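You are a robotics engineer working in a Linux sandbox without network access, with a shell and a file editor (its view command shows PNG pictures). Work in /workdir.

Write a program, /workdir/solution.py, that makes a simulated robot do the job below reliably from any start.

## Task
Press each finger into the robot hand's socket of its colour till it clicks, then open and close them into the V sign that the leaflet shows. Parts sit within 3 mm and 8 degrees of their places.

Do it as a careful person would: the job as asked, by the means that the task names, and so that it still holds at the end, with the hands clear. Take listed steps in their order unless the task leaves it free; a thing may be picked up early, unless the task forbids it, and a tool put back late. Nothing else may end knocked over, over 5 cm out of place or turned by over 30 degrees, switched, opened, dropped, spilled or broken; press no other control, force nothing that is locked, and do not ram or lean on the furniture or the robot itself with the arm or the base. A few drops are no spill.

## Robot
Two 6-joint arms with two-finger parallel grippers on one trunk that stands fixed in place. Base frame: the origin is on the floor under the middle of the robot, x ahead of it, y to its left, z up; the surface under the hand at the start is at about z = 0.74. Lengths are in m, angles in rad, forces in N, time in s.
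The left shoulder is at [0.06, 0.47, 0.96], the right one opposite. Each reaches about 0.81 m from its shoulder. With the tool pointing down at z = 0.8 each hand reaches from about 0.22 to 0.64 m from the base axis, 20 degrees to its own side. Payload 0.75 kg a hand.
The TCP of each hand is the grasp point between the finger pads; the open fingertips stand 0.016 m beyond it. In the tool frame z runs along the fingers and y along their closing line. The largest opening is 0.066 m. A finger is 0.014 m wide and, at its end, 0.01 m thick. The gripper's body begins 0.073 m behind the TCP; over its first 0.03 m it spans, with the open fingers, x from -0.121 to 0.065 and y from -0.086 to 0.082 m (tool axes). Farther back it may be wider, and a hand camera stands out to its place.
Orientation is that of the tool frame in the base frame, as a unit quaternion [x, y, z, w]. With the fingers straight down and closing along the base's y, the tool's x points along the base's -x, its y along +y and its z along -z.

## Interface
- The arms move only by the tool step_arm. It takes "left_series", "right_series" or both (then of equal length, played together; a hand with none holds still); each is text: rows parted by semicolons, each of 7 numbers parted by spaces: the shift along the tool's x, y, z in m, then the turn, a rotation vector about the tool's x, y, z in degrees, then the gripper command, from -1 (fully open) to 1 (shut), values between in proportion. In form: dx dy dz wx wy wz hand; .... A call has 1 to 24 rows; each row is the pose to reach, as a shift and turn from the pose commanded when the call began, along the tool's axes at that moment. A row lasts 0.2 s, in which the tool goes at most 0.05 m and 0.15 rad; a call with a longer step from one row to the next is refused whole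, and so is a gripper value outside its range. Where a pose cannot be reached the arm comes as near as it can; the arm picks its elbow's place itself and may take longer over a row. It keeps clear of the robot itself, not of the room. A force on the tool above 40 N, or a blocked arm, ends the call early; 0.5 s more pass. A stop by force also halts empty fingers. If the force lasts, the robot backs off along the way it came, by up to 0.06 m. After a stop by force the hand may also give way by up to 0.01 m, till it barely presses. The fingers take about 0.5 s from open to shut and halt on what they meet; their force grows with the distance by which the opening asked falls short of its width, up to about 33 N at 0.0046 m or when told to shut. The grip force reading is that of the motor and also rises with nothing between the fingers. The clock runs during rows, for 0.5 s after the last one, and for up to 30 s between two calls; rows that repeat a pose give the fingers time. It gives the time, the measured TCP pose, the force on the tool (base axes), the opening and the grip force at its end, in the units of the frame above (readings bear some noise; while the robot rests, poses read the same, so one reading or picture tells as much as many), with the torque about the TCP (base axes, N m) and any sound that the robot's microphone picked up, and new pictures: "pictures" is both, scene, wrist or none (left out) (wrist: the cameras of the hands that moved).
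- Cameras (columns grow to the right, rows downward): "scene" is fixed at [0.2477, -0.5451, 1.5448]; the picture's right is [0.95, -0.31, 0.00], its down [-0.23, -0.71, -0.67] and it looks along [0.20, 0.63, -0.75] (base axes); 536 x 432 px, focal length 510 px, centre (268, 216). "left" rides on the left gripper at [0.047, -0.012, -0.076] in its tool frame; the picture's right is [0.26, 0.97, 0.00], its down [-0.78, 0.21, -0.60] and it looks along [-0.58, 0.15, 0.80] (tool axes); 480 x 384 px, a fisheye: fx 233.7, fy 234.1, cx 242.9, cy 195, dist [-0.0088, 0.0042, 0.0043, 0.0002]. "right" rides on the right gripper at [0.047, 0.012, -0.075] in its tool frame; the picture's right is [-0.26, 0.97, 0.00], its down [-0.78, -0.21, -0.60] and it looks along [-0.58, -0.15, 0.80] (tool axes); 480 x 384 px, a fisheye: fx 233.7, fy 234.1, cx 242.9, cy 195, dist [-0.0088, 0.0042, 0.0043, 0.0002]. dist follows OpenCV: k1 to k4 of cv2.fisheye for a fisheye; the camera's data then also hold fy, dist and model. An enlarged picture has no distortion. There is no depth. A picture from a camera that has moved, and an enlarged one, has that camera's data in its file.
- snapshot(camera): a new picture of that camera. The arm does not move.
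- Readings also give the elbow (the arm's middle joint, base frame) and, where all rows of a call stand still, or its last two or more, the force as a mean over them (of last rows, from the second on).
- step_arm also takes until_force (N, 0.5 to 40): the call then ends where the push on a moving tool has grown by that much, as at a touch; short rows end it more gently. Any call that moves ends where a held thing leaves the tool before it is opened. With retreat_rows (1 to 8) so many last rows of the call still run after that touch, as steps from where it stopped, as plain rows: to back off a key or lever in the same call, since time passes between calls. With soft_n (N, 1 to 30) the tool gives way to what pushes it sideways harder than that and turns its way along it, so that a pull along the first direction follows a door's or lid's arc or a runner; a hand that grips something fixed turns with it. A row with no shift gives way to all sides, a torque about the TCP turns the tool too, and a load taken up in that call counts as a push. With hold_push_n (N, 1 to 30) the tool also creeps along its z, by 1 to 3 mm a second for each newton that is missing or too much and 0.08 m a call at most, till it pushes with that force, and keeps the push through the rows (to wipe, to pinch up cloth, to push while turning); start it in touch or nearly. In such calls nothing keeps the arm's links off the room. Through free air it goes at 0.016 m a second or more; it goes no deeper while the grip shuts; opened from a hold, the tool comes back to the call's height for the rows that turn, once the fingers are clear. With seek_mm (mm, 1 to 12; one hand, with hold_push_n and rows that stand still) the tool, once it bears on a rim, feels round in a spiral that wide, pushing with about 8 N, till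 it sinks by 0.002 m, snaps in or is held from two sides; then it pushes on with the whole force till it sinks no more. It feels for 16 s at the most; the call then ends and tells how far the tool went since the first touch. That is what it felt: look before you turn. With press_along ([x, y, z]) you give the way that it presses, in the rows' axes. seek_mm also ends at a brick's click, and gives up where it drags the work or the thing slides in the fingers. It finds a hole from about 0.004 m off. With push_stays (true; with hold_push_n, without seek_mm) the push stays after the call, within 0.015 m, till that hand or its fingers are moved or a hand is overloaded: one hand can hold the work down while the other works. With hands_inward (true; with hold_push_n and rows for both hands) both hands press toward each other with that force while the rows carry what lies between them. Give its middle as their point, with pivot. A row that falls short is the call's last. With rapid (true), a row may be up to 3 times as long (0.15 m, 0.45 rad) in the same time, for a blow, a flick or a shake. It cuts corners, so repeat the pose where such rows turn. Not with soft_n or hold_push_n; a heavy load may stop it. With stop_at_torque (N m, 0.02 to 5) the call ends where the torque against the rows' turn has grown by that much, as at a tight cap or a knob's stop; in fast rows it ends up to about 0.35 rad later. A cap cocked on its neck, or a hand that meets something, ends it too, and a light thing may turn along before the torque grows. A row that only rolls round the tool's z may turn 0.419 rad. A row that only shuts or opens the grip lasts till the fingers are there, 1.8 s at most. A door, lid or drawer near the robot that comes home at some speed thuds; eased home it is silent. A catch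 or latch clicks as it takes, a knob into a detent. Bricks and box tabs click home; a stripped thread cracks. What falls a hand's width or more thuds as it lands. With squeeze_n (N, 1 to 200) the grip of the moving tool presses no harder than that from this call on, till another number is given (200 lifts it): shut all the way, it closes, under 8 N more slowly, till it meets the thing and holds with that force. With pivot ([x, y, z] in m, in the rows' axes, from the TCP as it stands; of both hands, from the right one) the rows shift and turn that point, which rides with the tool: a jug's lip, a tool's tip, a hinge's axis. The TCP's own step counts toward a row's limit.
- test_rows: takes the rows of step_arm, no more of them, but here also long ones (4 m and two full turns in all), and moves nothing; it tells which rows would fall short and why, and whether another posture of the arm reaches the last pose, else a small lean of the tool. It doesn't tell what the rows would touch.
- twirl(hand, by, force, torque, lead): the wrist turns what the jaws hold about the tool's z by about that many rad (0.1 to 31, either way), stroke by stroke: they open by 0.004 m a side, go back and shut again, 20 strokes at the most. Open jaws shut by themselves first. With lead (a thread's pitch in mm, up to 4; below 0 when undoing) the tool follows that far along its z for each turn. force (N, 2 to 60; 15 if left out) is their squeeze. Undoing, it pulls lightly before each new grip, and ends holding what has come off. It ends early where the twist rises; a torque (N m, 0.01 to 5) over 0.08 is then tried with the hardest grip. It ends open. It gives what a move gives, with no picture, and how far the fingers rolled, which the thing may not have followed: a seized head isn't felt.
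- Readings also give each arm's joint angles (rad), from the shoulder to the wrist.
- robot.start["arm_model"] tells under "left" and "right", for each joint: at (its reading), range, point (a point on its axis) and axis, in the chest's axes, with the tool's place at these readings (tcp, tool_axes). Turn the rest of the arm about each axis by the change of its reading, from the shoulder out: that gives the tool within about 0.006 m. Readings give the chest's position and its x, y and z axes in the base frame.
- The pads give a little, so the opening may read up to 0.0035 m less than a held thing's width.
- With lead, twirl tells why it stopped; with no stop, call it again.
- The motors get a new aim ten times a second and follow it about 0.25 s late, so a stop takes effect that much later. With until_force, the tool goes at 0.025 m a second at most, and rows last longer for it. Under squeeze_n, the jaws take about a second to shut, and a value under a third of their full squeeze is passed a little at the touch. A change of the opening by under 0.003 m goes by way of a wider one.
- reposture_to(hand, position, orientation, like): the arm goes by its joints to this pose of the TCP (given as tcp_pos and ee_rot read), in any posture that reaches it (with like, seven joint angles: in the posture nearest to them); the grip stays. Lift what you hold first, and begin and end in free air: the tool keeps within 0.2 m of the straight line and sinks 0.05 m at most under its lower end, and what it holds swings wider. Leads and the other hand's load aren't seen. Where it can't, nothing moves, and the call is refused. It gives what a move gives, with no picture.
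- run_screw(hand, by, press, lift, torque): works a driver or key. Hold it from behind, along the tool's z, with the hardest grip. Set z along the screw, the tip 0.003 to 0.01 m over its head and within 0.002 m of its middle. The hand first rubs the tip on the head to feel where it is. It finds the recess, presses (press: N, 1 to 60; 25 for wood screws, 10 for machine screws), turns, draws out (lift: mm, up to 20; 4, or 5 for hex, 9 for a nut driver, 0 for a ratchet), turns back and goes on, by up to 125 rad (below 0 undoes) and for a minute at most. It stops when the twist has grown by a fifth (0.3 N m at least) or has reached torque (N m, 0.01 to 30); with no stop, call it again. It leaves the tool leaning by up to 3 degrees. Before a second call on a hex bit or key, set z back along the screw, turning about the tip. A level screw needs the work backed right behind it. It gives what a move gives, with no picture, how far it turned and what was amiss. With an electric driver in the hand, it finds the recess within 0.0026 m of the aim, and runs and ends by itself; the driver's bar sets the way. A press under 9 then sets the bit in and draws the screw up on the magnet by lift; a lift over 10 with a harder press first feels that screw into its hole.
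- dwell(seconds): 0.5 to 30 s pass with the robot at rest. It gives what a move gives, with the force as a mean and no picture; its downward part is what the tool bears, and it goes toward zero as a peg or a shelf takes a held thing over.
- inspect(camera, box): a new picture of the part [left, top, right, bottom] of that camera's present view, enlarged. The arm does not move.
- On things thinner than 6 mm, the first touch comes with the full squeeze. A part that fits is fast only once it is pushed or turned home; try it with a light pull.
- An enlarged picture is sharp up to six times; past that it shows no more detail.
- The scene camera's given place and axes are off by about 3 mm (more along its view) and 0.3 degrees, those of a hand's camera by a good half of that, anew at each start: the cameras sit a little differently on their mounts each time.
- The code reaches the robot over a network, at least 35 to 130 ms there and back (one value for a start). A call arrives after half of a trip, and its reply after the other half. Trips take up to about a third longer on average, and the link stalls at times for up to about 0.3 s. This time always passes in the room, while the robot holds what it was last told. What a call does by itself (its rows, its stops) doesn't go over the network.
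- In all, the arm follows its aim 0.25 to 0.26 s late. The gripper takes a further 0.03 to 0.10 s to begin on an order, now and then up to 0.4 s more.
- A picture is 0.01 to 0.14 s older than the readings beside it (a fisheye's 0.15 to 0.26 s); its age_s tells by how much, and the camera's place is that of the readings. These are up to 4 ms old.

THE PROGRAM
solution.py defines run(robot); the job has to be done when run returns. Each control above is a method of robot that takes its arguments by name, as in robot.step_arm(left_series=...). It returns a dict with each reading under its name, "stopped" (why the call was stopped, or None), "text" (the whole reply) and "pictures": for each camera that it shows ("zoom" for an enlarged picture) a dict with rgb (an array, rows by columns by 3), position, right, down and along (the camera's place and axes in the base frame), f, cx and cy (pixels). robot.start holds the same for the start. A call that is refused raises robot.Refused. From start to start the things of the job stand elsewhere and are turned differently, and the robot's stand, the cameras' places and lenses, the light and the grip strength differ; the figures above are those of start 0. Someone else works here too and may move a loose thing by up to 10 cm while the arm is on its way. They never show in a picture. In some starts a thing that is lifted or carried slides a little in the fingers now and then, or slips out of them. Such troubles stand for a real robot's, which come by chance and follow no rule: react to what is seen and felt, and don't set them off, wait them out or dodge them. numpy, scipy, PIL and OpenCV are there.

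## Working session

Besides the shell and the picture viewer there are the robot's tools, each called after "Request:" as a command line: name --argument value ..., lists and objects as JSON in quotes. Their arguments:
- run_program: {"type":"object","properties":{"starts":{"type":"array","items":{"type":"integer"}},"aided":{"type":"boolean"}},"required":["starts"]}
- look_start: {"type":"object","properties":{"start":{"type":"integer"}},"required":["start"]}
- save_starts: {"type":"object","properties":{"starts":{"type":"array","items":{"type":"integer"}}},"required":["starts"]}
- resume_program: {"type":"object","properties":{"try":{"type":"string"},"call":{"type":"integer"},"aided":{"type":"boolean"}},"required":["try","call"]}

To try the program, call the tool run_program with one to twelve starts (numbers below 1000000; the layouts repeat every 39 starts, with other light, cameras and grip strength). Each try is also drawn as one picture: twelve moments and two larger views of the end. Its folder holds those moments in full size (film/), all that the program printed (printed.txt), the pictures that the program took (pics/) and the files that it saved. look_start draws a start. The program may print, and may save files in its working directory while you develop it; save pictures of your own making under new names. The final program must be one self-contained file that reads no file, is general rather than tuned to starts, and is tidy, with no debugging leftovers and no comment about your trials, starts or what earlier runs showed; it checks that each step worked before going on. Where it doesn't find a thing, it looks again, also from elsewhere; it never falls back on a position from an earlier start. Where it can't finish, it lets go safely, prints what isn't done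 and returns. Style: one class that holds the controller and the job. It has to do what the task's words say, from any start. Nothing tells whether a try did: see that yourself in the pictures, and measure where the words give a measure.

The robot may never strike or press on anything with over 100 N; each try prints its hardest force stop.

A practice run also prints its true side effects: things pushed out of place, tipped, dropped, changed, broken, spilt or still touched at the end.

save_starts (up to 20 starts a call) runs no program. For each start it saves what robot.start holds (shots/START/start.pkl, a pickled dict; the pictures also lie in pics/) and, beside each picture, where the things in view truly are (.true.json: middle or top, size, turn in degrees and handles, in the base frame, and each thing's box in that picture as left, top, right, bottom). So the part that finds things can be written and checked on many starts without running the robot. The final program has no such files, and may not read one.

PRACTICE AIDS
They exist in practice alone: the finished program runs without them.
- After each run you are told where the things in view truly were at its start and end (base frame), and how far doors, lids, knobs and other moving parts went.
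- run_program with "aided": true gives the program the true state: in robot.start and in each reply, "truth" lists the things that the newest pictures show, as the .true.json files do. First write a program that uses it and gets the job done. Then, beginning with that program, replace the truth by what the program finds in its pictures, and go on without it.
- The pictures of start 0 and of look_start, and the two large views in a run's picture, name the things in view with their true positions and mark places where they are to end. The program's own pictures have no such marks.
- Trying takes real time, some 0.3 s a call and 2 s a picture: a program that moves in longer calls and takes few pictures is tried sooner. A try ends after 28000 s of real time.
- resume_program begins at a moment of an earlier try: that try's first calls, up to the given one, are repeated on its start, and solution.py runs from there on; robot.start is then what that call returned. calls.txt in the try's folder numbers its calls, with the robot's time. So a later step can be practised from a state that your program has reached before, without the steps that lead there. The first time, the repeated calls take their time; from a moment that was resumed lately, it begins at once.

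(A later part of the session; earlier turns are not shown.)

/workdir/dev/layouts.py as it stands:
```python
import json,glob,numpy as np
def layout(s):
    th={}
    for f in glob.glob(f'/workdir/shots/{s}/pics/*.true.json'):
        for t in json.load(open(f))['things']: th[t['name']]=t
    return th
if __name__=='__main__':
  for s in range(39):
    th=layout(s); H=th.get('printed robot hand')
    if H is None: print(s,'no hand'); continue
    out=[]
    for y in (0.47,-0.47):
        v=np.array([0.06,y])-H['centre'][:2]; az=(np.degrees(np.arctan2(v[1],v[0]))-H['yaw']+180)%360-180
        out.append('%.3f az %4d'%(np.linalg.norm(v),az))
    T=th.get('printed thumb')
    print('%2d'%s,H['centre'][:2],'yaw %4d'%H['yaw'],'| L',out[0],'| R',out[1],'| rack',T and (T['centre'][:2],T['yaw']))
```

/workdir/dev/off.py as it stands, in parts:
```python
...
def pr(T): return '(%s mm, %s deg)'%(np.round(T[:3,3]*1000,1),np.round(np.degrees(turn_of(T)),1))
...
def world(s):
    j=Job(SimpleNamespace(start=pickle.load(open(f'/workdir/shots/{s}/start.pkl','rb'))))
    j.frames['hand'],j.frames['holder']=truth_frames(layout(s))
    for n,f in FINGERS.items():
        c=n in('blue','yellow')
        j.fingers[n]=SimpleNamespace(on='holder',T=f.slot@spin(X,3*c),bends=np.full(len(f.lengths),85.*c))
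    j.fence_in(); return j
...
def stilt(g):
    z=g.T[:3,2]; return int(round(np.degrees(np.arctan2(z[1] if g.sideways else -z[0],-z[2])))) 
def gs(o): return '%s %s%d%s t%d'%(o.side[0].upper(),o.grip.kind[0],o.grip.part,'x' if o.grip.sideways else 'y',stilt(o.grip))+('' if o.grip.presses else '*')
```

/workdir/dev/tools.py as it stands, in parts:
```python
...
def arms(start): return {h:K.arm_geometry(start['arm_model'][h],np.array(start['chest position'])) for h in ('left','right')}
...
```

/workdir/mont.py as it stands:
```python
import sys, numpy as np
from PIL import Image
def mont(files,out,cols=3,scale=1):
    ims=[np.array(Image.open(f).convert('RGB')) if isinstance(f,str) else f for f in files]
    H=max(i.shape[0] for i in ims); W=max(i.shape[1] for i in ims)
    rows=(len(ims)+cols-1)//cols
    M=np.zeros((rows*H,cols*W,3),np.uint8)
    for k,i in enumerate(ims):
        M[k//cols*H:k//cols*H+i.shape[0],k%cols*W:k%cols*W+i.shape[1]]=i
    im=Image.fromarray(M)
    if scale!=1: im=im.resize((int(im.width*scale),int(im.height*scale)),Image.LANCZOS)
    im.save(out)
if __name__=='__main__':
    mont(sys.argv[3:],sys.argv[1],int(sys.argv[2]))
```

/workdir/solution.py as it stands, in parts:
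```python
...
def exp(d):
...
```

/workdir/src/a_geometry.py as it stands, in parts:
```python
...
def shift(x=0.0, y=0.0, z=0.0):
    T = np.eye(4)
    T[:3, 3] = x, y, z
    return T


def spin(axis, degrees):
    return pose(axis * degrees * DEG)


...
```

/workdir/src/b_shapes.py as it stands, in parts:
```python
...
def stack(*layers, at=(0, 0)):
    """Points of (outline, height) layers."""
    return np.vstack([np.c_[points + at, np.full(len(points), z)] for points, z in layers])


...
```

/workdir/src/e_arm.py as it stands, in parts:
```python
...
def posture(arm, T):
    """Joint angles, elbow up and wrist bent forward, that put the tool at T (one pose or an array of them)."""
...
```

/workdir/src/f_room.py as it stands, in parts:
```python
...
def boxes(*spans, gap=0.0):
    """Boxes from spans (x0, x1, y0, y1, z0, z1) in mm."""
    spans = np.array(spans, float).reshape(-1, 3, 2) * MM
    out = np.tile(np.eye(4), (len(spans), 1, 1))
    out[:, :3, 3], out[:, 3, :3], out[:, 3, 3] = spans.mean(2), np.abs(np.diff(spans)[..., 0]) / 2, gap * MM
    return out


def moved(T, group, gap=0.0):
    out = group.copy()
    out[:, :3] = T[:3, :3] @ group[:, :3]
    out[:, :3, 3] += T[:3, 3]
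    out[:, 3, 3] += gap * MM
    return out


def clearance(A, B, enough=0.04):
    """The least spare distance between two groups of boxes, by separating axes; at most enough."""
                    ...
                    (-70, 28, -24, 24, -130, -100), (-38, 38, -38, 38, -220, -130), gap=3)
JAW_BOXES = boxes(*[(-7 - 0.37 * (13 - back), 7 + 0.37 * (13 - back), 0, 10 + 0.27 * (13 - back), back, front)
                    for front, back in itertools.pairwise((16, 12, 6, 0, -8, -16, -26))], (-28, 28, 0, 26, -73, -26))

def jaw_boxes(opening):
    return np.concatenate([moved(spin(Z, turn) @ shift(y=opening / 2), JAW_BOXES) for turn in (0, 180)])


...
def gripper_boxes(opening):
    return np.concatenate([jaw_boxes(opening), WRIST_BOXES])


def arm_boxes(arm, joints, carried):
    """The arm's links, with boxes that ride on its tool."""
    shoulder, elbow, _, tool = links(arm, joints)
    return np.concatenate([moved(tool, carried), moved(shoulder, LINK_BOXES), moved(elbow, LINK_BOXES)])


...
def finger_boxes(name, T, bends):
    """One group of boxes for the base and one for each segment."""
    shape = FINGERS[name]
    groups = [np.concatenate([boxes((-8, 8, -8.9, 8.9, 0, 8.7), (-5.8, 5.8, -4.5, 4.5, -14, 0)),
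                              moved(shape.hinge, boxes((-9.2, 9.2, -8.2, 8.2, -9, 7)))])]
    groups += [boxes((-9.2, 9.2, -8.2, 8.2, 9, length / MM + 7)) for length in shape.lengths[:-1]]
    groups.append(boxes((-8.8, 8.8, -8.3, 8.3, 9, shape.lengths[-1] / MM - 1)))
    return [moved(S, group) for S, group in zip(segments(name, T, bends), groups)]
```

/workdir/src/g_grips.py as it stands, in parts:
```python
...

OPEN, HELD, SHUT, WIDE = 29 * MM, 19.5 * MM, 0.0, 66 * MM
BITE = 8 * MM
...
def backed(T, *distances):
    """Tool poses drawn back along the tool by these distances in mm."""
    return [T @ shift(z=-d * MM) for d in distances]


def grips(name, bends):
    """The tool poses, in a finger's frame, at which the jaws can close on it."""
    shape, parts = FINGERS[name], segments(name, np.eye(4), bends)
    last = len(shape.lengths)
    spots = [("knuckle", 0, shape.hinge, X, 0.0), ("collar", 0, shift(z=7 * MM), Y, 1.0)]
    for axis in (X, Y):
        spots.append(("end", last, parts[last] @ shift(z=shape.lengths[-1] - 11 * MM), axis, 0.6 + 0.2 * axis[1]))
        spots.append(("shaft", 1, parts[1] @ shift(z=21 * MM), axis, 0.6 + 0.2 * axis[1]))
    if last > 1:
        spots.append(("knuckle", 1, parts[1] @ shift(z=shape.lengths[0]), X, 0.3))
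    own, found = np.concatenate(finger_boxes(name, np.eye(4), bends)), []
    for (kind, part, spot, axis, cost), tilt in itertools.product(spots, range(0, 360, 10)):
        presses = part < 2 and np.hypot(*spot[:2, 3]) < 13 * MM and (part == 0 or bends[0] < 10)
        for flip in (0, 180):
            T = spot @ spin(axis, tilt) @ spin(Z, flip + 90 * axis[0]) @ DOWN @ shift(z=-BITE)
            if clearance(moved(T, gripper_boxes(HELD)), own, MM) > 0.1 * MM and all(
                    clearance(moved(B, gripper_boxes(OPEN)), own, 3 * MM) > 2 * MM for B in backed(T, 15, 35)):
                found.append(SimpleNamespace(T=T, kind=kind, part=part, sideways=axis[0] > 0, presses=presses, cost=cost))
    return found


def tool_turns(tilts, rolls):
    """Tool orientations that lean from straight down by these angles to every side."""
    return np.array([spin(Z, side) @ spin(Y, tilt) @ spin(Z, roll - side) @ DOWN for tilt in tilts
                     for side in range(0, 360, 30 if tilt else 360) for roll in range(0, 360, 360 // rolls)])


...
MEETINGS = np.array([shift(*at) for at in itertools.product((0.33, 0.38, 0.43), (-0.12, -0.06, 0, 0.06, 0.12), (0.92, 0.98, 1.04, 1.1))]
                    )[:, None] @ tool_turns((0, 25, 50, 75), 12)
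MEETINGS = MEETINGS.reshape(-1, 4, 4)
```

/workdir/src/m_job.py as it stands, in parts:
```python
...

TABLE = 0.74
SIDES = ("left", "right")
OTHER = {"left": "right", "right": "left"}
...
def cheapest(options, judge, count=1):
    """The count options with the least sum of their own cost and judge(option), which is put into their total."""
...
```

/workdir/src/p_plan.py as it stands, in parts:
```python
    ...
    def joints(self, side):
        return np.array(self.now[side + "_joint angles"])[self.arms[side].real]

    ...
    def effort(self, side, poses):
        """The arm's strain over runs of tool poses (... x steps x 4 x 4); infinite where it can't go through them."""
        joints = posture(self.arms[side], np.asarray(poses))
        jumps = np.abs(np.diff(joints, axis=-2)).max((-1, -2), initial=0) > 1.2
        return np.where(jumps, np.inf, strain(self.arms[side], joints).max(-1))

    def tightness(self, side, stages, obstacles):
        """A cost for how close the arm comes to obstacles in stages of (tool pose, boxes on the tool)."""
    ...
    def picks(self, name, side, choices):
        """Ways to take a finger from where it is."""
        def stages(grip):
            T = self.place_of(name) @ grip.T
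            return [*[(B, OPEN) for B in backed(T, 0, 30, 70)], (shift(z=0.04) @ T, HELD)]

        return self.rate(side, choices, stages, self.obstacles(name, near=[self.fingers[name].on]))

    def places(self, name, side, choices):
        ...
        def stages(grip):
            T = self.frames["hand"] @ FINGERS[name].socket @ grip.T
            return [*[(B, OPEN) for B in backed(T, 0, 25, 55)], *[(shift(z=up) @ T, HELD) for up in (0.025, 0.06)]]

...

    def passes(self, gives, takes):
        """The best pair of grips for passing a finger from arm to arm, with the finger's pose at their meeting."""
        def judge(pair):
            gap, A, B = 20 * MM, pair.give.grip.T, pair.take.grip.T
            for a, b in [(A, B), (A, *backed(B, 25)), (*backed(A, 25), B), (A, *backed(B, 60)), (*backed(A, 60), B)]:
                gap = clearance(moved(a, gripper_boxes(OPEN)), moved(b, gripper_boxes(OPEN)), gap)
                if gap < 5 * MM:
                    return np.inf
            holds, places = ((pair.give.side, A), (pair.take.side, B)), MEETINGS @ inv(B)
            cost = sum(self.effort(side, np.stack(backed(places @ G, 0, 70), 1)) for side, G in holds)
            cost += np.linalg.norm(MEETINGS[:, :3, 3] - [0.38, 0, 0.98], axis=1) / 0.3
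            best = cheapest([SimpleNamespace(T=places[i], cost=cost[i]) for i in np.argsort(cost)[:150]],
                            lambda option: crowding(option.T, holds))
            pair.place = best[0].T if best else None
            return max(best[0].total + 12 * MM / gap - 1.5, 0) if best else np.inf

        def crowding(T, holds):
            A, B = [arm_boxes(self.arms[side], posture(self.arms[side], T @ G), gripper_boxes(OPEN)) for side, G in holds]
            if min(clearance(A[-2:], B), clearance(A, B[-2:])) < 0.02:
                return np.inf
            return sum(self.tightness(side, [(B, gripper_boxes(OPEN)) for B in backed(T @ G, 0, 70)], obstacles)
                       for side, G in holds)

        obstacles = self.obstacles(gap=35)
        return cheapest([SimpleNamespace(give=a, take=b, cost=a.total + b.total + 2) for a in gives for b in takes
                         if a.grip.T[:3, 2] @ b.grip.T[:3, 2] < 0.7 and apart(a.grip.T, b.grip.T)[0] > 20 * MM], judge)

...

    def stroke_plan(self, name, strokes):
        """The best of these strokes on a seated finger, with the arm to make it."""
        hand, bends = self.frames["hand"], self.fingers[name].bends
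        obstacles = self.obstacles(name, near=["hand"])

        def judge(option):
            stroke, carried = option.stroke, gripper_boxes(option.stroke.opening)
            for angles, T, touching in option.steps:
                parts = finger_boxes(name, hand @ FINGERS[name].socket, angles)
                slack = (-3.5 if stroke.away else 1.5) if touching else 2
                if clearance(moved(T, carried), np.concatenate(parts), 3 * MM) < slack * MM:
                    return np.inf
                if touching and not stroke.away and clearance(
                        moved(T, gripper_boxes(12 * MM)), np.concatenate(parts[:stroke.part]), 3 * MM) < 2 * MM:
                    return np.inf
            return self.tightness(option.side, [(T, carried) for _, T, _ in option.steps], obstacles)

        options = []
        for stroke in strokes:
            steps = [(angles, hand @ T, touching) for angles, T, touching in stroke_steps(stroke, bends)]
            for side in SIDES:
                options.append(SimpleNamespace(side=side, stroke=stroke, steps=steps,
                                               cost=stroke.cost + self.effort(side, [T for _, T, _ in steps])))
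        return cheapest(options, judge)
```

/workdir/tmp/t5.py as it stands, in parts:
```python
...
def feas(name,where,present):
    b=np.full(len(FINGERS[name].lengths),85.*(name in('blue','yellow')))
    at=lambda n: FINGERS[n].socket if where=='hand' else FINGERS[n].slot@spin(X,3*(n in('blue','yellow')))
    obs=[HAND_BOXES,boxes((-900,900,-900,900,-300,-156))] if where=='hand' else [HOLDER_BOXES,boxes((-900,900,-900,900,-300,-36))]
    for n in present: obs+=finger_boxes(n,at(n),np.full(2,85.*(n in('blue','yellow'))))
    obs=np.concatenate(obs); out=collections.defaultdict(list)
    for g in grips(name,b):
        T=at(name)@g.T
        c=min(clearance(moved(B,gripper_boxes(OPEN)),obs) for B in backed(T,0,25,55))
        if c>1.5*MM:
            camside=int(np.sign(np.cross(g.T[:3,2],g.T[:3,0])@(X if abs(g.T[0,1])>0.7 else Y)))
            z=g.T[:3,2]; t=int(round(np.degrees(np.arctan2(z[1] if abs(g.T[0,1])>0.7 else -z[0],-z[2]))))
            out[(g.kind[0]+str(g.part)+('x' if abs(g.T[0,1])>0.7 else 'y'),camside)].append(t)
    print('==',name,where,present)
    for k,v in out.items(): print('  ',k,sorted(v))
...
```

```bash
cd /workdir; python3 - <<'E'
s=open('src/f_room.py').read()
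a=s.index('JAW_BOXES'); b=s.index('def jaw_boxes')
s=s[:a]+'''JAW_BOXES = boxes(*[(-half, half, 0, thick, back, front) for front, back, half, thick in (
    (16, 11, 7.5, 10), (11, 5, 9.5, 10.5), (5, -2, 12, 12), (-2, -9, 14.5, 14), (-9, -17, 17.5, 16), (-17, -26, 20.5, 19.5),
    (-26, -38, 25, 24), (-38, -73, 28, 27))])


'''+s[b:]
s=s.replace('shape.lengths[-1] / MM - 1)','shape.lengths[-1] / MM - 3)')
open('src/f_room.py','w').write(s)
s=open('src/g_grips.py').read()
s=s.replace('shape.lengths[-1] - 11 * MM','shape.lengths[-1] - 9 * MM')
s=s.replace("SimpleNamespace(T=T, kind=kind,","SimpleNamespace(T=T, tilt=tilt, kind=kind,")
s=s.replace('def tool_turns','''def squeeze_between(A, B):
    """A cost for how close two grippers come when one takes a finger over from the other; infinite if too close."""
    if A[:3, 2] @ B[:3, 2] > 0.75 or np.linalg.norm(A[:3, 3] - B[:3, 3]) < 20 * MM:
        return np.inf
    gap = 15 * MM
    for a, b in [(0, 0), (0, 25), (25, 0), (0, 60), (60, 0)]:
        gap = clearance(moved(*backed(A, a), gripper_boxes(OPEN)), moved(*backed(B, b), gripper_boxes(OPEN)), gap)
        if gap < 5 * MM:
            return np.inf
    return 12 * MM / gap - 0.8


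def tool_turns''')
open('src/g_grips.py','w').write(s)
s=open('src/p_plan.py').read()
s=s.replace("for B in backed(T, 0, 30, 70)], (shift(z=0.04) @ T, HELD)]","for B in backed(T, 0, 30, 70)], *[(shift(z=up) @ T, HELD) for up in (0, 0.04)]]")
s=s.replace("for up in (0.025, 0.06)]]","for up in (0, 0.025, 0.06)]]")
a=s.index('    def passes'); b=s.index('    def stroke_plan')
s=s[:a]+'''    def meeting(self, give, take):
        """Where a finger can pass from one arm's grip to the other's, or None."""
        def judge(option):
            A, B = [arm_boxes(self.arms[o.side], posture(self.arms[o.side], option.T @ o.grip.T), gripper_boxes(OPEN))
                    for o in (give, take)]
            if min(clearance(A[-2:], B), clearance(A, B[-2:])) < 0.02:
                return np.inf
            return sum(self.tightness(o.side, [(T, gripper_boxes(OPEN)) for T in backed(option.T @ o.grip.T, 0, 70)], obstacles)
                       for o in (give, take))

        obstacles, places = self.obstacles(gap=35), MEETINGS @ inv(take.grip.T)
        cost = sum(self.effort(o.side, np.stack(backed(places @ o.grip.T, 0, 70), 1)) for o in (give, take))
        cost += np.linalg.norm(MEETINGS[:, :3, 3] - [0.38, 0, 0.98], axis=1) / 0.3
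        best = cheapest([SimpleNamespace(T=places[i], cost=cost[i]) for i in np.argsort(cost)[:200]], judge)
        return best[0] if best else None

    def fetch_plan(self, name, starts, choices):
        """The cheapest chain of grips from one of the starts into the socket, passing from arm to arm as needed."""
        def judge(pair):
            cost = squeeze_between(pair.start.grip.T, pair.next.grip.T)
            pair.meeting = self.meeting(pair.start, pair.next) if np.isfinite(cost) else None
            return cost + max(pair.meeting.total - 1, 0) if pair.meeting else np.inf

        plans = [SimpleNamespace(start=start, next=None, total=start.total + place.total)
                 for start in starts for place in self.places(name, start.side, [start.grip])]
        ends = []
        for passes in (1, 2, 3):
            limit = min((plan.total for plan in plans), default=np.inf)
            if limit < PASS * passes + 2:
                break
            if passes == 1:
                ends = [place for side in SIDES for place in self.places(name, side, choices)]
            else:
                ends = [SimpleNamespace(side=side, grip=grip, total=grip.cost / 2 + PASS + best.total, next=best.end)
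                        for side in SIDES for grip in choices if grip.tilt % 30 == 0
                        for best in cheapest([SimpleNamespace(end=end, cost=end.total) for end in ends if end.side != side],
                                             lambda o: squeeze_between(grip.T, o.end.grip.T))]
            pairs = [SimpleNamespace(start=start, next=end, cost=start.total + PASS + end.total)
                     for start in starts for end in ends if start.side != end.side]
            plans += cheapest([pair for pair in pairs if pair.cost < limit], judge)
        return min(plans, key=lambda plan: plan.total, default=None)

'''+s[b:]
open('src/p_plan.py','w').write(s)
s=open('src/m_job.py').read()
s=s.replace('TABLE = 0.74','TABLE = 0.74\nPASS = 2.0')
open('src/m_job.py','w').write(s)
E
cat > tmp/t4.py <<'E'
import sys; sys.path.insert(0,'/workdir/dev')
from off import *
order=sys.argv[1].split(',')
def ps(p):
    out=gs(p.start); n=p.next
    while n is not None: out+='>'+gs(n); n=getattr(n,'next',None)
    return '%.1f %s'%(p.total,out)
for s in eval(sys.argv[2]):
    j=world(s); out=[]; t=time.time()
    for n in order:
        ch=grips(n,j.fingers[n].bends)
        p=j.fetch_plan(n,[o for side in SIDES for o in j.picks(n,side,ch)],ch)
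        out.append('%s NONE'%n[0] if p is None else n[0]+' '+ps(p))
        j.fingers[n].on='hand'; j.fingers[n].T=FINGERS[n].socket
    print('%2d'%s,' | '.join('%-22s'%o for o in out),'%.0fs'%(time.time()-t),flush=True)
E
sed -i "s/'%s %s%d%s t%d'/'%s%s%d%s%d'/" dev/off.py
python3 - <<'E'
s=open('/workdir/dev/off.py').read()
s=s.replace("z[1] if g.sideways else -z[0]","z[1] if abs(g.T[0,1])>0.7 else -z[0]")
open('/workdir/dev/off.py','w').write(s)
E
export OMP_NUM_THREADS=1 OPENBLAS_NUM_THREADS=1
python3 tmp/t4.py orange,blue,yellow,green,red 'range(0,20)' > tmp/o1.txt 2>&1 & python3 tmp/t4.py orange,blue,yellow,green,red 'range(20,39)' > tmp/o2.txt 2>&1; wait; cat tmp/o1.txt tmp/o2.txt
```

```text
 0 o NONE                 | b 4.3 Rk1x15*>Lk0x-70  | y 4.8 Rk1x15*>Lk0x-70  | g 4.0 Re2x20*>Lk1x-80  | r 3.8 Re2x20*>Lk1x-90  22s
 1 o NONE                 | b 4.6 Rk1x65*          | y 5.5 Rk1x45*          | g 3.2 Rk1x70           | r 2.8 Rk1x61           16s
 2 o NONE                 | b 4.6 Rk1x15*>Lk0x-70  | y 4.7 Rk1x15*>Lk0x-70  | g 3.9 Re2x20*>Lk1x-90  | r 3.6 Re2x20*>Lk1x-90  18s
 3 o NONE                 | b 5.3 Lk1x25*          | y 3.1 Rk1x35*          | g 1.5 Rk1x40           | r 1.8 Rk1x51           10s
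 4 o NONE                 | b 3.0 Rk0x10           | y 4.0 Rk1x45*>Lk0x-30  | g 1.0 Rk1x0            | r 3.9 Rs1y-8           13s
 5 o NONE                 | b 4.5 Rk1x45*>Lk0x-30  | y 4.8 Rk1x45*>Lk0x-30  | g 4.2 Re2x30*>Lk1x-80  | r 5.9 Rs1x70>Le2x-31*  21s
 6 o NONE                 | b 3.4 Rk0x-20          | y 3.8 Rk1x45*>Lk0x-20  | g 4.2 Re2x30*>Lk1x-80  | r 4.0 Re2x61*>Ls1x-61  39s
 7 o NONE                 | b 4.3 Lk1x25*          | y 8.2 Rk1x35*>Lk0x-90>Rk1x85*>Lk0x0 | g 2.3 Rs1y43           | r 1.9 Rs1y32           19s
 8 o NONE                 | b 2.8 Rk1x35*          | y 3.8 Rk1x25*          | g 1.7 Rk1x40           | r 2.2 Rk1x41           15s
 9 o NONE                 | b 2.2 Lk0x0            | y 6.5 Rk1x5*>Le2x80*   | g 4.7 Re2x10*>Lk1x80   | r 3.3 Le2y-28*         18s
10 o NONE                 | b 2.3 Rk0x-10          | y 4.6 Rk1x35*>Lk0x-30  | g 1.8 Rk1x-20          | r 3.8 Re2x-10*>Lk1x-90 29s
11 o NONE                 | b 2.1 Lk0x0            | y 4.0 Rk1x35*>Lk0x-30  | g 3.8 Re2x30*>Lk1x-80  | r 3.9 Le2y-28*         23s
12 o NONE                 | b NONE                 | y 3.7 Lk1x25*          | g 1.6 Lk1x30           | r 1.5 Lk1x31           17s
13 o NONE                 | b 3.2 Lk0x0            | y 3.9 Rk1x45*>Lk0x-20  | g 3.7 Re2x30*>Lk1x-80  | r 3.8 Re2x20*>Lk1x-90  40s
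14 o NONE                 | b 2.6 Rk1x25*          | y 2.9 Rk1x25*          | g 1.2 Rk1x30           | r 1.3 Rk1x41           9s
15 o NONE                 | b 4.8 Rk1x35*>Lk0x-70  | y 4.7 Rk1x45*>Lk0x-60  | g 4.3 Re2x20*>Lk1x-90  | r 4.0 Re2x-10*>Lk1x-90 51s
16 o NONE                 | b 2.8 Lk0x-10          | y 3.9 Rk1x35*>Lk0x-30  | g 3.7 Re2x20*>Lk1x-90  | r 2.8 Ls1y-8           43s
17 o NONE                 | b 4.3 Rk1x15*>Lk0x-70  | y 4.5 Rk1x15*>Lk0x-70  | g 4.0 Re2x20*>Lk1x-80  | r 3.9 Re2x20*>Lk1x-90  14s
18 o NONE                 | b NONE                 | y 3.8 Rk1x5*           | g 1.0 Rk1x0            | r 4.6 Re2y22*>Lk1x-90  21s
19 o NONE                 | b 6.1 Lk1x55*>Rk0x-50  | y 4.5 Rk1x35*>Lk0x-40  | g 5.2 Re2x30*>Lk1x-80  | r 4.1 Re2x61*>Ls1x-61  36s
20 o NONE                 | b 2.9 Rk1x25*          | y 5.1 Rk1x5*>Lk0x-60   | g 2.7 Rk1x40           | r 2.1 Rk1x61           12s
21 o NONE                 | b 3.7 Lk1x35*          | y 5.7 Rk1x15*>Le2x90*  | g 4.6 Re2x10*>Lk1x80   | r 3.2 Rs1y42           18s
22 o NONE                 | b 5.0 Rk1x5*>Lk0x-70   | y 2.8 Rk1x25*          | g 0.9 Rk1x30           | r 1.1 Rk1x31           15s
23 o NONE                 | b 2.7 Lk1x25*          | y 7.8 Rk1x35*>Le2x170*>Rk0x-70 | g 4.4 Re2x10*>Lk1x80   | r 3.9 Re2y2*>Ls1y72    32s
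24 o NONE                 | b NONE                 | y 3.5 Rk1x45*>Lk0x-20  | g 3.6 Re2x30*>Lk1x-80  | r 3.5 Re2x31*>Lk1x-80  41s
25 o NONE                 | b 3.1 Lk1x35*          | y 4.6 Rk1x65*>Lk0x-10  | g 4.4 Re2x10*>Lk1x80   | r 4.0 Re2y2*>Ls1y72    19s
26 o NONE                 | b 2.9 Rk1x35*          | y 3.2 Rk1x45*          | g 1.4 Rk1x60           | r 3.5 Rk1x70           9s
27 o NONE                 | b 8.0 Rk1x75*>Lk0x0    | y 8.2 Rk1x15*>Lk0x-90>Rk1x115*>Lk0x10 | g 4.3 Re2y43*          | r 3.2 Re2y32*          28s
28 o NONE                 | b 3.8 Rk1x15*          | y 4.0 Rk1x15*          | g 4.2 Re2x20*>Lk1x-80  | r 2.4 Rk1x31           10s
29 o NONE                 | b 2.6 Rk1x25*          | y 3.1 Rk1x25*          | g 1.4 Rk1x40           | r 1.4 Rk1x51           9s
30 o NONE                 | b 4.6 Rk1x15*>Lk0x-70  | y 5.2 Rk1x15*>Lk0x-70  | g 4.2 Re2x20*>Lk1x-80  | r 3.9 Re2x10*>Lk1x-80  23s
31 o NONE                 | b 5.8 Lk0x40           | y 5.7 Rk1x65*>Lk0x-10  | g 6.3 Rk1x20>Lk0x90>Rk1x-50 | r 4.5 Re2x10*>Lk1x80   17s
32 o NONE                 | b 2.8 Rk1x45*          | y 6.1 Rk1x45*>Lk0x-30  | g 2.6 Rk1x60           | r 4.9 Re2y-48*         19s
33 o NONE                 | b 3.8 Lk0x20           | y 3.8 Rk1x45*>Lk0x-20  | g 3.8 Lk1x50           | r 1.9 Lk1x51           9s
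34 o NONE                 | b 3.8 Lk1x25*          | y 4.2 Rk1x65*>Lk0x-10  | g 4.7 Re2x10*>Lk1x80   | r 3.7 Rs1y52           14s
35 o NONE                 | b 4.6 Rk1x65*>Lk0x-10  | y 6.0 Rk1x15*>Le2x90*  | g 4.7 Re2x10*>Lk1x80   | r 2.1 Rs1y32           13s
36 o NONE                 | b 7.1 Rk1x25*>Le2y142*>Rk0x-50 | y 7.0 Rk1x15*>Le2x170*>Rk0x-40 | g 4.7 Re2x10*>Lk1x80   | r 4.4 Re2x10*>Lk1x80   28s
37 o NONE                 | b 2.9 Lk1x15*          | y 5.8 Rk1x15*>Le2x90*  | g 3.6 Lk1x40           | r 1.9 Lk1x41           18s
38 o NONE                 | b 4.5 Rk0x-20          | y 7.1 Rk1x35*>Le2x170*>Rk0x-40 | g 2.8 Rk1x-30          | r 5.4 Le2y-28*>Rk1x-100 9s
```

```bash
cd /workdir; cat > tmp/t6.py <<'E'
import sys; sys.path.insert(0,'/workdir/dev')
from off import *
obs=np.concatenate([g for n in('red','green') for g in finger_boxes(n,FINGERS[n].slot,[0,0])])
for s in (50,52,54):
  for t in (-10,-5,0,5,10,15,20):
    print(s,t,[round(clearance(moved(shift(z=(18+s)*MM)@spin(Y,t)@spin(Z,f)@DOWN@shift(z=-BITE),gripper_boxes(HELD)),obs)*1000,1) for f in(0,180)])
for s in (12,18,24):
    j=world(s); ch=grips('blue',j.fingers['blue'].bends)
    print(s,pr(inv(j.frames['holder'])@j.frames['hand']),[gs(o) for side in SIDES for o in j.picks('blue',side,ch)])
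E
python3 tmp/t6.py
```

```text
50 -10 [np.float64(1.5), np.float64(1.4)]
50 -5 [np.float64(1.5), np.float64(1.4)]
50 0 [np.float64(1.5), np.float64(1.4)]
50 5 [np.float64(2.6), np.float64(2.6)]
50 10 [np.float64(1.4), np.float64(1.4)]
50 15 [np.float64(1.4), np.float64(1.4)]
50 20 [np.float64(1.4), np.float64(1.4)]
52 -10 [np.float64(1.5), np.float64(1.4)]
52 -5 [np.float64(1.5), np.float64(1.4)]
52 0 [np.float64(1.5), np.float64(1.4)]
52 5 [np.float64(3.4), np.float64(3.4)]
52 10 [np.float64(2.2), np.float64(2.2)]
52 15 [np.float64(1.4), np.float64(1.4)]
52 20 [np.float64(1.4), np.float64(1.4)]
54 -10 [np.float64(1.5), np.float64(1.4)]
54 -5 [np.float64(1.5), np.float64(1.4)]
54 0 [np.float64(3.3), np.float64(3.3)]
54 5 [np.float64(4.9), np.float64(4.9)]
54 10 [np.float64(2.6), np.float64(2.6)]
54 15 [np.float64(1.5), np.float64(1.5)]
54 20 [np.float64(1.4), np.float64(1.4)]
12 ([-226.6  -20.1  120. ] mm, [  0.   0. -49.] deg) []
18 ([ -78.  -133.9  120. ] mm, [  -0.   -0. -171.] deg) []
24 ([-184.9 -110.8  120. ] mm, [  -0.   -0. -162.] deg) []
```

```bash
cd /workdir; python3 - <<'E'
s=open('src/g_grips.py').read()
s=s.replace("OPEN, HELD, SHUT, WIDE = 29 * MM, 19.5 * MM, 0.0, 66 * MM","SHUT, HELD, OPEN, WIDE = 0.0, 15 * MM, 29 * MM, 66 * MM")
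s=s.replace("gripper_boxes(HELD)), own, MM)","gripper_boxes(19.5 * MM)), own, MM)")
s=s.replace('''    if last > 1:
        spots.append(("knuckle", 1, parts[1] @ shift(z=shape.lengths[0]), X, 0.3))
''','''    if last > 1:
        spots.append(("knuckle", 1, parts[1] @ shift(z=shape.lengths[0]), X, 0.3))
    else:
        spots.append(("top", 1, parts[1] @ shift(z=shape.lengths[0] - 6 * MM) @ spin(X, 5), X, 1.2))
''')
open('src/g_grips.py','w').write(s)
E
cat > tmp/t4.py <<'E'
import sys; sys.path.insert(0,'/workdir/dev')
from off import *
order=sys.argv[1].split(',')
AFTER={'green':('blue','yellow'),'red':('yellow',)}
def ps(p):
    out=gs(p.start); n=p.next
    while n is not None: out+='>'+gs(n); n=getattr(n,'next',None)
    return '%.1f %s'%(p.total,out)
for s in eval(sys.argv[2]):
    j=world(s); out=[]; t=time.time(); todo=list(order)
    while todo:
      for n in todo:
        if any(m in todo for m in AFTER.get(n,())): continue
        ch=grips(n,j.fingers[n].bends)
        p=j.fetch_plan(n,[o for side in SIDES for o in j.picks(n,side,ch)],ch)
        if p: break
      if p is None: out.append('NONE %s'%todo); break
      out.append(n[0]+' '+ps(p)); todo.remove(n)
      j.fingers[n].on='hand'; j.fingers[n].T=FINGERS[n].socket
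    print('%2d'%s,' | '.join('%-20s'%o for o in out),'%.0fs'%(time.time()-t),flush=True)
E
export OMP_NUM_THREADS=1 OPENBLAS_NUM_THREADS=1
python3 tmp/t4.py orange,blue,yellow,green,red 'range(0,20)' > tmp/o1.txt 2>&1 & python3 tmp/t4.py orange,blue,yellow,green,red 'range(20,39)' > tmp/o2.txt 2>&1; wait; cat tmp/o1.txt tmp/o2.txt | cut -c1-200
```

```text
 0 o 10.1 Rt1x5>Lk0x-120>Re1y70 | b 4.3 Rk1x15*>Lk0x-70 | y 4.8 Rk1x15*>Lk0x-70 | g 4.0 Re2x20*>Lk1x-80 | r 3.8 Re2x20*>Lk1x-90 28s
 1 o 9.6 Rt1x5>Lk0x-90>Re1y50 | b 4.6 Rk1x65*        | y 5.5 Rk1x45*        | g 3.2 Rk1x70         | r 2.8 Rk1x61         16s
 2 o 10.6 Rt1x5>Lk0x-150>Re1x-60>Lk0x60 | b 4.6 Rk1x15*>Lk0x-70 | y 4.7 Rk1x15*>Lk0x-70 | g 3.9 Re2x20*>Lk1x-90 | r 3.6 Re2x20*>Lk1x-90 26s
 3 o 8.4 Rt1x5>Lk0x-90>Re1y40 | b 5.3 Lk1x25*        | y 3.1 Rk1x35*        | g 1.5 Rk1x40         | r 1.8 Rk1x51         14s
 4 o 7.4 Rt1x5>Lk0x-90>Rt1x-25 | b 3.0 Rk0x10         | y 4.0 Rk1x45*>Lk0x-30 | g 1.0 Rk1x0          | r 3.9 Rs1y-8         12s
 5 o 10.8 Rt1x5>Lc0y-150>Rs1x90>Lt1x-25 | b 4.5 Rk1x45*>Lk0x-30 | y 4.8 Rk1x45*>Lk0x-30 | g 4.2 Re2x30*>Lk1x-80 | r 5.9 Rs1x70>Le2x-31* 25s
 6 o 10.7 Rt1x5>Ls1x90>Rc0y-150>Le1x10 | b 3.4 Rk0x-20        | y 3.8 Rk1x45*>Lk0x-20 | g 4.2 Re2x30*>Lk1x-80 | r 4.0 Re2x61*>Ls1x-61 44s
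 7 o 7.0 Rt1x5>Lk0x70   | b 4.3 Lk1x25*        | y 8.2 Rk1x35*>Lk0x-90>Rk1x85*>Lk0x0 | g 2.3 Rs1y43         | r 1.9 Rs1y32         20s
 8 o 8.5 Rt1x5>Lk0x-90>Re1y30 | b 2.8 Rk1x35*        | y 3.8 Rk1x25*        | g 1.7 Rk1x40         | r 2.2 Rk1x41         14s
 9 o 9.9 Rt1x5>Ls1y90   | b 2.2 Lk0x0          | y 6.5 Rk1x5*>Le2x80* | g 4.7 Re2x10*>Lk1x80 | r 3.3 Le2y-28*       15s
10 o 8.5 Rt1x5>Lk0x-120>Rt1x-45 | b 2.3 Rk0x-10        | y 4.6 Rk1x35*>Lk0x-30 | g 1.8 Rk1x-20        | r 3.8 Re2x-10*>Lk1x-90 33s
11 o 10.5 Rs1y90>Le1y-20 | b 2.1 Lk0x0          | y 4.0 Rk1x35*>Lk0x-30 | g 3.8 Re2x30*>Lk1x-80 | r 3.9 Le2y-28*       33s
12 o 5.6 Rt1x5>Lk0x70   | y 3.2 Lk1x25*        | r 1.6 Lk1x31         | NONE ['blue', 'green'] 12s
13 o 11.0 Rs1y90>Le1y-30 | b 3.2 Lk0x0          | y 3.9 Rk1x45*>Lk0x-20 | g 3.7 Re2x30*>Lk1x-80 | r 3.8 Re2x20*>Lk1x-90 36s
14 o 8.5 Rt1x5>Lk0x-90>Re1y30 | b 2.6 Rk1x25*        | y 2.9 Rk1x25*        | g 1.2 Rk1x30         | r 1.3 Rk1x41         12s
15 b 4.8 Rk1x35*>Lk0x-70 | y 4.7 Rk1x45*>Lk0x-60 | g 4.9 Re2y13*>Lk1x-100 | r 4.4 Re2y-8*>Lk1x-100 | NONE ['orange']      40s
16 o 10.3 Rt1x5>Lk0x-150>Re1x-60>Lk0x60 | b 2.8 Lk0x-10        | y 3.9 Rk1x35*>Lk0x-30 | g 3.7 Re2x20*>Lk1x-90 | r 2.8 Ls1y-8         34s
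17 o 12.7 Rt1x5>Lc0y-150>Rs1x90>Lt1x-25 | b 4.3 Rk1x15*>Lk0x-70 | y 4.5 Rk1x15*>Lk0x-70 | g 4.0 Re2x20*>Lk1x-80 | r 3.9 Re2x20*>Lk1x-90 14s
18 o 7.3 Rt1x5>Lk0x-90>Rt1x-25 | y 3.4 Rk1x5*         | r 4.0 Re2x20*>Lk1x-80 | NONE ['blue', 'green'] 19s
19 o 10.4 Rs1y90>Le1y-20 | b 6.1 Lk1x55*>Rk0x-50 | y 4.5 Rk1x35*>Lk0x-40 | g 5.2 Re2x30*>Lk1x-80 | r 4.1 Re2x61*>Ls1x-61 40s
20 o 8.2 Rt1x5>Lk0x-90>Re1y40 | b 2.9 Rk1x25*        | y 5.1 Rk1x5*>Lk0x-60 | g 2.7 Rk1x40         | r 2.1 Rk1x61         22s
21 o 7.9 Rt1x5>Lk0x-90>Re1x40 | b 3.7 Lk1x35*        | y 5.7 Rk1x15*>Le2x90* | g 4.6 Re2x10*>Lk1x80 | r 3.2 Rs1y42         16s
22 o 8.5 Rt1x5>Lk0x-90>Re1y30 | b 5.0 Rk1x5*>Lk0x-70 | y 2.8 Rk1x25*        | g 0.9 Rk1x30         | r 1.1 Rk1x31         17s
23 o 5.5 Rt1x5>Lk0x70   | b 2.7 Lk1x25*        | y 7.8 Rk1x35*>Le2x170*>Rk0x-70 | g 4.4 Re2x10*>Lk1x80 | r 3.9 Re2y2*>Ls1y72  20s
24 o 10.3 Rt1x5>Lk0x-150>Re1x-60>Lk0x60 | y 3.5 Rk1x45*>Lk0x-20 | r 3.5 Re2x31*>Lk1x-80 | NONE ['blue', 'green'] 38s
25 o 5.5 Rt1x5>Lk0x80   | b 3.1 Lk1x35*        | y 4.6 Rk1x65*>Lk0x-10 | g 4.4 Re2x10*>Lk1x80 | r 4.0 Re2y2*>Ls1y72  12s
26 o 9.0 Rt1x5>Lk0x-90>Re1y60 | b 2.9 Rk1x35*        | y 3.2 Rk1x45*        | g 1.4 Rk1x60         | r 3.5 Rk1x70         15s
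27 o 7.4 Rt1x5>Lk0x-90>Re1x70 | b 8.0 Rk1x75*>Lk0x0  | y 8.2 Rk1x15*>Lk0x-90>Rk1x115*>Lk0x10 | g 4.3 Re2y43*        | r 3.2 Re2y32*        21s
28 o 8.5 Rt1x5>Lk0x-90>Re1y30 | b 3.8 Rk1x15*        | y 4.0 Rk1x15*        | g 4.2 Re2x20*>Lk1x-80 | r 2.4 Rk1x31         14s
29 o 8.2 Rt1x5>Lk0x-90>Re1y40 | b 2.6 Rk1x25*        | y 3.1 Rk1x25*        | g 1.4 Rk1x40         | r 1.4 Rk1x51         15s
30 o 10.5 Rt1x5>Lc0y-150>Rs1x90>Lt1x-25 | b 4.6 Rk1x15*>Lk0x-70 | y 5.2 Rk1x15*>Lk0x-70 | g 4.2 Re2x20*>Lk1x-80 | r 3.9 Re2x10*>Lk1x-80 19s
31 o 10.3 Rs1y90>Le1y-20 | b 5.8 Lk0x40         | y 5.7 Rk1x65*>Lk0x-10 | g 6.3 Rk1x20>Lk0x90>Rk1x-50 | r 4.5 Re2x10*>Lk1x80 17s
32 o 8.6 Rt1x5>Lk0x-120>Rt1x-35 | b 2.8 Rk1x45*        | y 6.1 Rk1x45*>Lk0x-30 | g 2.6 Rk1x60         | r 4.9 Re2y-48*       16s
33 o 10.9 Rt1x5>Ls1x90>Rc0y-150>Le1x-10 | b 3.8 Lk0x20         | y 3.8 Rk1x45*>Lk0x-20 | g 3.8 Lk1x50         | r 1.9 Lk1x51         9s
34 o 7.9 Rt1x5>Lk0x-90>Re1x40 | b 3.8 Lk1x25*        | y 4.2 Rk1x65*>Lk0x-10 | g 4.7 Re2x10*>Lk1x80 | r 3.7 Rs1y52         19s
35 o 7.5 Rt1x5>Lk0x-90>Rt1x25 | b 4.6 Rk1x65*>Lk0x-10 | y 6.0 Rk1x15*>Le2x90* | g 4.7 Re2x10*>Lk1x80 | r 2.1 Rs1y32         15s
36 o 7.1 Rt1x5>Lk0x80   | b 7.1 Rk1x25*>Le2y142*>Rk0x-50 | y 7.0 Rk1x15*>Le2x170*>Rk0x-40 | g 4.7 Re2x10*>Lk1x80 | r 4.4 Re2x10*>Lk1x80 20s
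37 o 8.2 Rt1x5>Ls1y90   | b 2.9 Lk1x15*        | y 5.8 Rk1x15*>Le2x90* | g 3.6 Lk1x40         | r 1.9 Lk1x41         13s
38 b 4.5 Rk0x-20        | y 7.1 Rk1x35*>Le2x170*>Rk0x-40 | g 5.9 Re2x-30*       | r 5.4 Le2y-28*>Rk1x-100 | NONE ['orange']      16s
```

```bash
cd /workdir; export OMP_NUM_THREADS=1 OPENBLAS_NUM_THREADS=1
cat > tmp/t7.py <<'E'
import sys; sys.path.insert(0,'/workdir/dev')
from off import *
def ps(p):
    if p is None: return 'NONE'
    out=gs(p.start); n=p.next
    while n is not None: out+='>'+gs(n); n=getattr(n,'next',None)
    return '%.1f %s'%(p.total,out)
for s in eval(sys.argv[1]):
    j=world(s); out=[]; t=time.time()
    for done in (['blue','yellow','green'],['red']):
        for n in done: j.fingers[n].on='hand'; j.fingers[n].T=FINGERS[n].socket
        n='orange'; ch=grips(n,j.fingers[n].bends)
        out.append(ps(j.fetch_plan(n,[o for side in SIDES for o in j.picks(n,side,ch)],ch)))
    print('%2d'%s,' | '.join('%-40s'%o for o in out),'%.0fs'%(time.time()-t),flush=True)
E
python3 tmp/t7.py 'range(0,20)' > tmp/o1.txt 2>&1 & python3 tmp/t7.py 'range(20,39)' > tmp/o2.txt 2>&1; wait; cat tmp/o1.txt tmp/o2.txt | cut -c1-200
```

```text
 0 9.0 Re1x30>Lk0x-120>Re1y70               | 8.8 Re1x0>Lk0x-120>Re1y70                19s
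 1 7.8 Re1x20>Lk0x-90>Re1y50                | 3.6 Re1y70                               10s
 2 9.9 Re1x20>Lk0x-150>Re1x-60>Lk0x60       | 5.1 Re1x-40>Lk0x60                       17s
 3 7.7 Re1x20>Lk0x-90>Re1y40                | 3.3 Re1y40                               8s
 4 9.5 Re1x50>Lk0x-150>Re1x-60>Lk0x60       | 9.3 Re1x10>Lk0x-150>Re1x-60>Lk0x60       28s
 5 10.0 Rt1x25>Ls1x-90>Rc0y150>Le1x10       | NONE                                     22s
 6 9.9 Re1x50>Lc0y150>Rs1x-90>Lt1x25        | 7.3 Re1x-40>Lk0x60                       25s
 7 2.3 Re1x40                               | 3.6 Rs1x50                               3s
 8 7.5 Re1x40>Lk0x-90>Re1y30                | 3.8 Re1y30                               7s
 9 9.1 Re1x30>Lk0x-90>Re1y60                | 5.8 Re1y70                               11s
10 9.4 Re1x40>Lk0x-150>Re1x-60>Lk0x60       | 5.7 Re1x-40>Lk0x60                       18s
11 9.7 Re1x20>Lk0x-150>Re1x-60>Lk0x60       | 8.3 Le1x-40>Rk0x-120>Le1y30              21s
12 5.0 Re1x20>Lk0x80                        | 3.2 Le1y60                               3s
13 NONE                                     | NONE                                     4s
14 7.8 Re1x50>Lk0x-90>Re1y30                | 3.3 Re1y30                               9s
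15 NONE                                     | NONE                                     4s
16 9.4 Re1x60>Lk0x-150>Re1x-60>Lk0x60       | 7.9 Le1x-30>Rc0y180>Ls1x40               17s
17 NONE                                     | NONE                                     3s
18 9.5 Re1x50>Lk0x-150>Re1x-60>Lk0x60       | 9.3 Re1x20>Lk0x-150>Re1x-60>Lk0x60       26s
19 9.8 Re1x60>Lc0y150>Rs1x-90>Lt1x25        | 8.5 Le1x-40>Rk0x-120>Le1y30              20s
20 7.0 Re1x40>Lk0x-90>Re1y40                | 3.9 Re1y70                               11s
21 2.8 Re1x40                               | 4.8 Re1y70                               5s
22 8.0 Re1x20>Lk0x-90>Re1y30                | 3.3 Re1y30                               9s
23 4.8 Re1x20>Lk0x80                        | 4.2 Re1x0>Lk0x70                         7s
24 9.7 Re1x20>Lk0x-150>Re1x-60>Lk0x60       | 8.4 Le1y60>Rc0y180>Ls1x40                18s
25 4.7 Re1x20>Lk0x80                        | 4.2 Re1x0>Lk0x80                         5s
26 8.0 Re1x50>Lk0x-90>Re1y60                | 3.9 Re1y60                               7s
27 3.0 Re1x20                               | 7.0 Re1x0>Lk0x70                         8s
28 7.6 Re1x30>Lk0x-90>Re1y30                | 4.9 Re1y30                               7s
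29 7.3 Re1x50>Lk0x-90>Re1y40                | 3.1 Re1y40                               7s
30 10.6 Rt1x25>Ls1x-90>Rc0y150>Le1x10       | NONE                                     14s
31 9.9 Re1x30>Lc0y150>Rs1x-90>Lt1x25        | 10.1 Re1x20>Ls1x-90>Rc0y150>Le1y50       46s
32 NONE                                     | NONE                                     3s
33 10.2 Rt1x25>Ls1x-90>Rc0y150>Le1x10       | 3.8 Le1y50                               11s
34 4.0 Re1x40                               | 6.2 Rs1x40                               5s
35 2.6 Re1x30                               | 10.2 Re1x20>Ls1x-90>Rc0y150>Le1y70       25s
36 5.3 Re1x20>Lk0x80                        | 4.7 Re1y20>Lk0x80                        5s
37 5.1 Re1x60                               | 3.9 Le1y70                               4s
38 NONE                                     | NONE                                     4s
```

```bash
cd /workdir; export OMP_NUM_THREADS=1 OPENBLAS_NUM_THREADS=1
cat > tmp/t8.py <<'E'
import sys; sys.path.insert(0,'/workdir/dev')
import off; from off import *
def strain2(arm, joints, spare=0.1):
    lowest = np.maximum(arm.limits[:, 0], [-np.inf, -np.inf, arm.crook + 0.15, -np.inf, -np.inf, -np.inf])
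    slack = (np.minimum(joints - lowest, arm.limits[:, 1] - joints) - spare)
    slack[...,3]=1; slack[...,5]=np.where(np.abs(joints[...,4])<1.7,1,slack[...,5])
    return np.where(slack.min(-1) > 0, 2 * np.exp(-np.abs(slack) / 0.2).sum(-1), np.inf)
off.strain=strain2
def effort(self, side, poses): return strain2(self.arms[side], posture(self.arms[side], np.asarray(poses))).max(-1)
Job.effort=effort
def ps(p):
    if p is None: return 'NONE'
    out=gs(p.start); n=p.next
    while n is not None: out+='>'+gs(n); n=getattr(n,'next',None)
    return '%.1f %s'%(p.total,out)
for s in eval(sys.argv[1]):
    j=world(s); out=[]; t=time.time()
    for done in ([],['blue','yellow','green'],['red']):
        for n in done: j.fingers[n].on='hand'; j.fingers[n].T=FINGERS[n].socket
        n='orange'; ch=grips(n,j.fingers[n].bends)
        out.append(ps(j.fetch_plan(n,[o for side in SIDES for o in j.picks(n,side,ch)],ch)))
    print('%2d'%s,' | '.join('%-40s'%o for o in out),'%.0fs'%(time.time()-t),flush=True)
E
python3 tmp/t8.py 'range(0,20)' > tmp/o1.txt 2>&1 & python3 tmp/t8.py 'range(20,39)' > tmp/o2.txt 2>&1; wait; cat tmp/o1.txt tmp/o2.txt | cut -c1-200
```

```text
 0 9.5 Rt1x5>Lk0x-120>Re1y70                | 8.5 Re1x30>Lk0x-120>Re1y70               | 4.3 Re1y70                               19s
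 1 8.0 Rs1y90                               | 7.2 Re1x20>Lk0x-90>Re1y60                | 2.6 Re1y60                               11s
 2 10.3 Rt1x5>Lk0x-150>Re1x-60>Lk0x60       | 9.6 Re1x20>Lk0x-150>Re1x-60>Lk0x60       | 4.8 Re1x-40>Lk0x60                       20s
 3 7.7 Rt1x5>Lk0x-90>Re1y60                 | 6.4 Re1x40>Lk0x-90>Re1y60                | 2.7 Re1y50                               17s
 4 7.3 Rt1x5>Lk0x-90>Rt1x-25                | 8.9 Re1x40>Lk0x-150>Re1x-60>Lk0x60       | 8.8 Re1x30>Lk0x-150>Re1x-60>Lk0x60       41s
 5 9.2 Rs1y90>Le1y-20                       | 9.7 Rt1x25>Ls1x-90>Rc0y150>Le1x10        | NONE                                     26s
 6 9.1 Rs1y90>Le1y-20                       | 9.0 Re1x40>Lk0x-150>Re1x-60>Lk0x60       | 6.0 Re1x-40>Lk0x60                       34s
 7 6.7 Rt1x5>Lk0x70                         | 1.7 Re1x50                               | 2.7 Rs1x50                               9s
 8 7.4 Rt1x5>Lk0x-90>Re1y50                 | 6.3 Re1x40>Lk0x-90>Re1y50                | 2.4 Re1y50                               14s
 9 9.0 Rt1x5>Lk0x-120>Re1y70                | 7.8 Re1x30>Lk0x-120>Re1y70               | 3.6 Re1y70                               17s
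10 8.2 Rt1x5>Lk0x-120>Rt1x-45               | 8.8 Re1x40>Lk0x-150>Re1x-60>Lk0x60       | 5.2 Re1x-40>Lk0x60                       44s
11 9.4 Rs1y90>Le1y-20                       | 9.3 Re1x20>Lk0x-150>Re1x-60>Lk0x60       | 8.0 Le1x-40>Rc0y-180>Ls1x40              19s
12 5.6 Rt1x5>Lk0x70                         | 4.6 Re1x20>Lk0x80                        | 2.5 Le1y50                               6s
13 9.9 Rs1y90>Le1y-30                       | NONE                                     | NONE                                     9s
14 7.4 Rt1x5>Lk0x-90>Re1y50                 | 6.3 Re1x30>Lk0x-90>Re1y50                | 2.4 Re1y50                               13s
15 NONE                                     | NONE                                     | NONE                                     5s
16 9.3 Rs1y90>Le1y-20                       | 8.9 Re1x40>Lk0x-150>Re1x-60>Lk0x60       | 7.3 Le1x-50>Rc0y-180>Ls1x40              23s
17 10.0 Rs1y90>Le1y-30                      | NONE                                     | NONE                                     7s
18 7.2 Rt1x5>Lk0x-90>Rt1x-25                | 8.9 Re1x40>Lk0x-150>Re1x-60>Lk0x60       | 8.8 Re1x40>Lk0x-150>Re1x-60>Lk0x60       37s
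19 9.4 Rs1y90>Le1y-20                       | 8.9 Re1x40>Lk0x-150>Re1x-60>Lk0x60       | 7.5 Rt1x-15>Ls1x80                       21s
20 7.5 Rt1x5>Lk0x-90>Re1y60                 | 6.3 Re1x40>Lk0x-90>Re1y60                | 2.6 Re1y50                               14s
21 7.4 Rt1x5>Lk0x-90>Re1x60                 | 2.4 Re1x40                               | 4.1 Re1y60                               9s
22 7.4 Rt1x5>Lk0x-90>Re1y50                 | 6.2 Re1x40>Lk0x-90>Re1y50                | 2.4 Re1y50                               13s
23 5.5 Rt1x5>Lk0x70                         | 4.6 Re1x20>Lk0x80                        | 4.2 Re1x10>Lk0x80                        7s
24 9.8 Rt1x5>Lk0x-120>Rt1x-45               | 8.9 Re1x40>Lk0x-150>Re1x-60>Lk0x60       | 7.9 Le1y60>Rc0y180>Ls1x40                38s
25 5.5 Rt1x5>Lk0x80                         | 4.6 Re1x20>Lk0x80                        | 4.2 Re1x10>Lk0x80                        11s
26 8.7 Rt1x5>Lk0x-90>Re1y60                 | 7.4 Re1x40>Lk0x-90>Re1y60                | 3.5 Re1y60                               18s
27 7.1 Rt1x5>Lk0x-90>Re1x50                 | 2.9 Re1x20                               | 6.7 Re1x0>Lk0x70                         23s
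28 7.6 Rt1x5>Lk0x-90>Re1y50                 | 6.6 Re1x30>Lk0x-90>Re1y50                | 2.3 Re1y50                               14s
29 7.5 Rt1x5>Lk0x-90>Re1y60                 | 6.4 Re1x40>Lk0x-90>Re1y60                | 2.5 Re1y60                               12s
30 10.5 Rt1x5>Lc0y-150>Rs1x90>Lt1x-25       | 10.4 Rt1x25>Ls1x-90>Rc0y150>Le1x10       | NONE                                     19s
31 9.8 Rs1y90>Le1y-20                       | 8.6 Re1x40>Lk0x-90>Re1x-30>Lk0x80        | 4.8 Re1y60>Lk0x80                        23s
32 7.9 Rt1x5>Lk0x-120>Rt1x-45               | NONE                                     | NONE                                     11s
33 10.7 Rt1x5>Lc0y150>Rs1x-90>Lt1x25        | 9.2 Re1x40>Lc0y150>Rs1x-90>Lt1x25        | 3.4 Le1y60                               27s
34 7.1 Rt1x5>Lk0x-90>Re1x60                 | 1.9 Re1x50                               | 3.0 Rs1x50                               11s
35 7.0 Rt1x5>Lk0x-90>Re1x50                 | 2.2 Re1x40                               | 7.3 Re1x10>Lc0y180>Rs1x70                15s
36 6.7 Rt1x5>Lk0x80                         | 5.2 Re1x20>Lk0x80                        | 4.3 Re1y40>Lk0x80                        16s
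37 7.9 Rt1x5>Ls1y90                         | 2.7 Re1x60                               | 2.8 Le1y60                               8s
38 NONE                                     | NONE                                     | NONE                                     6s
```

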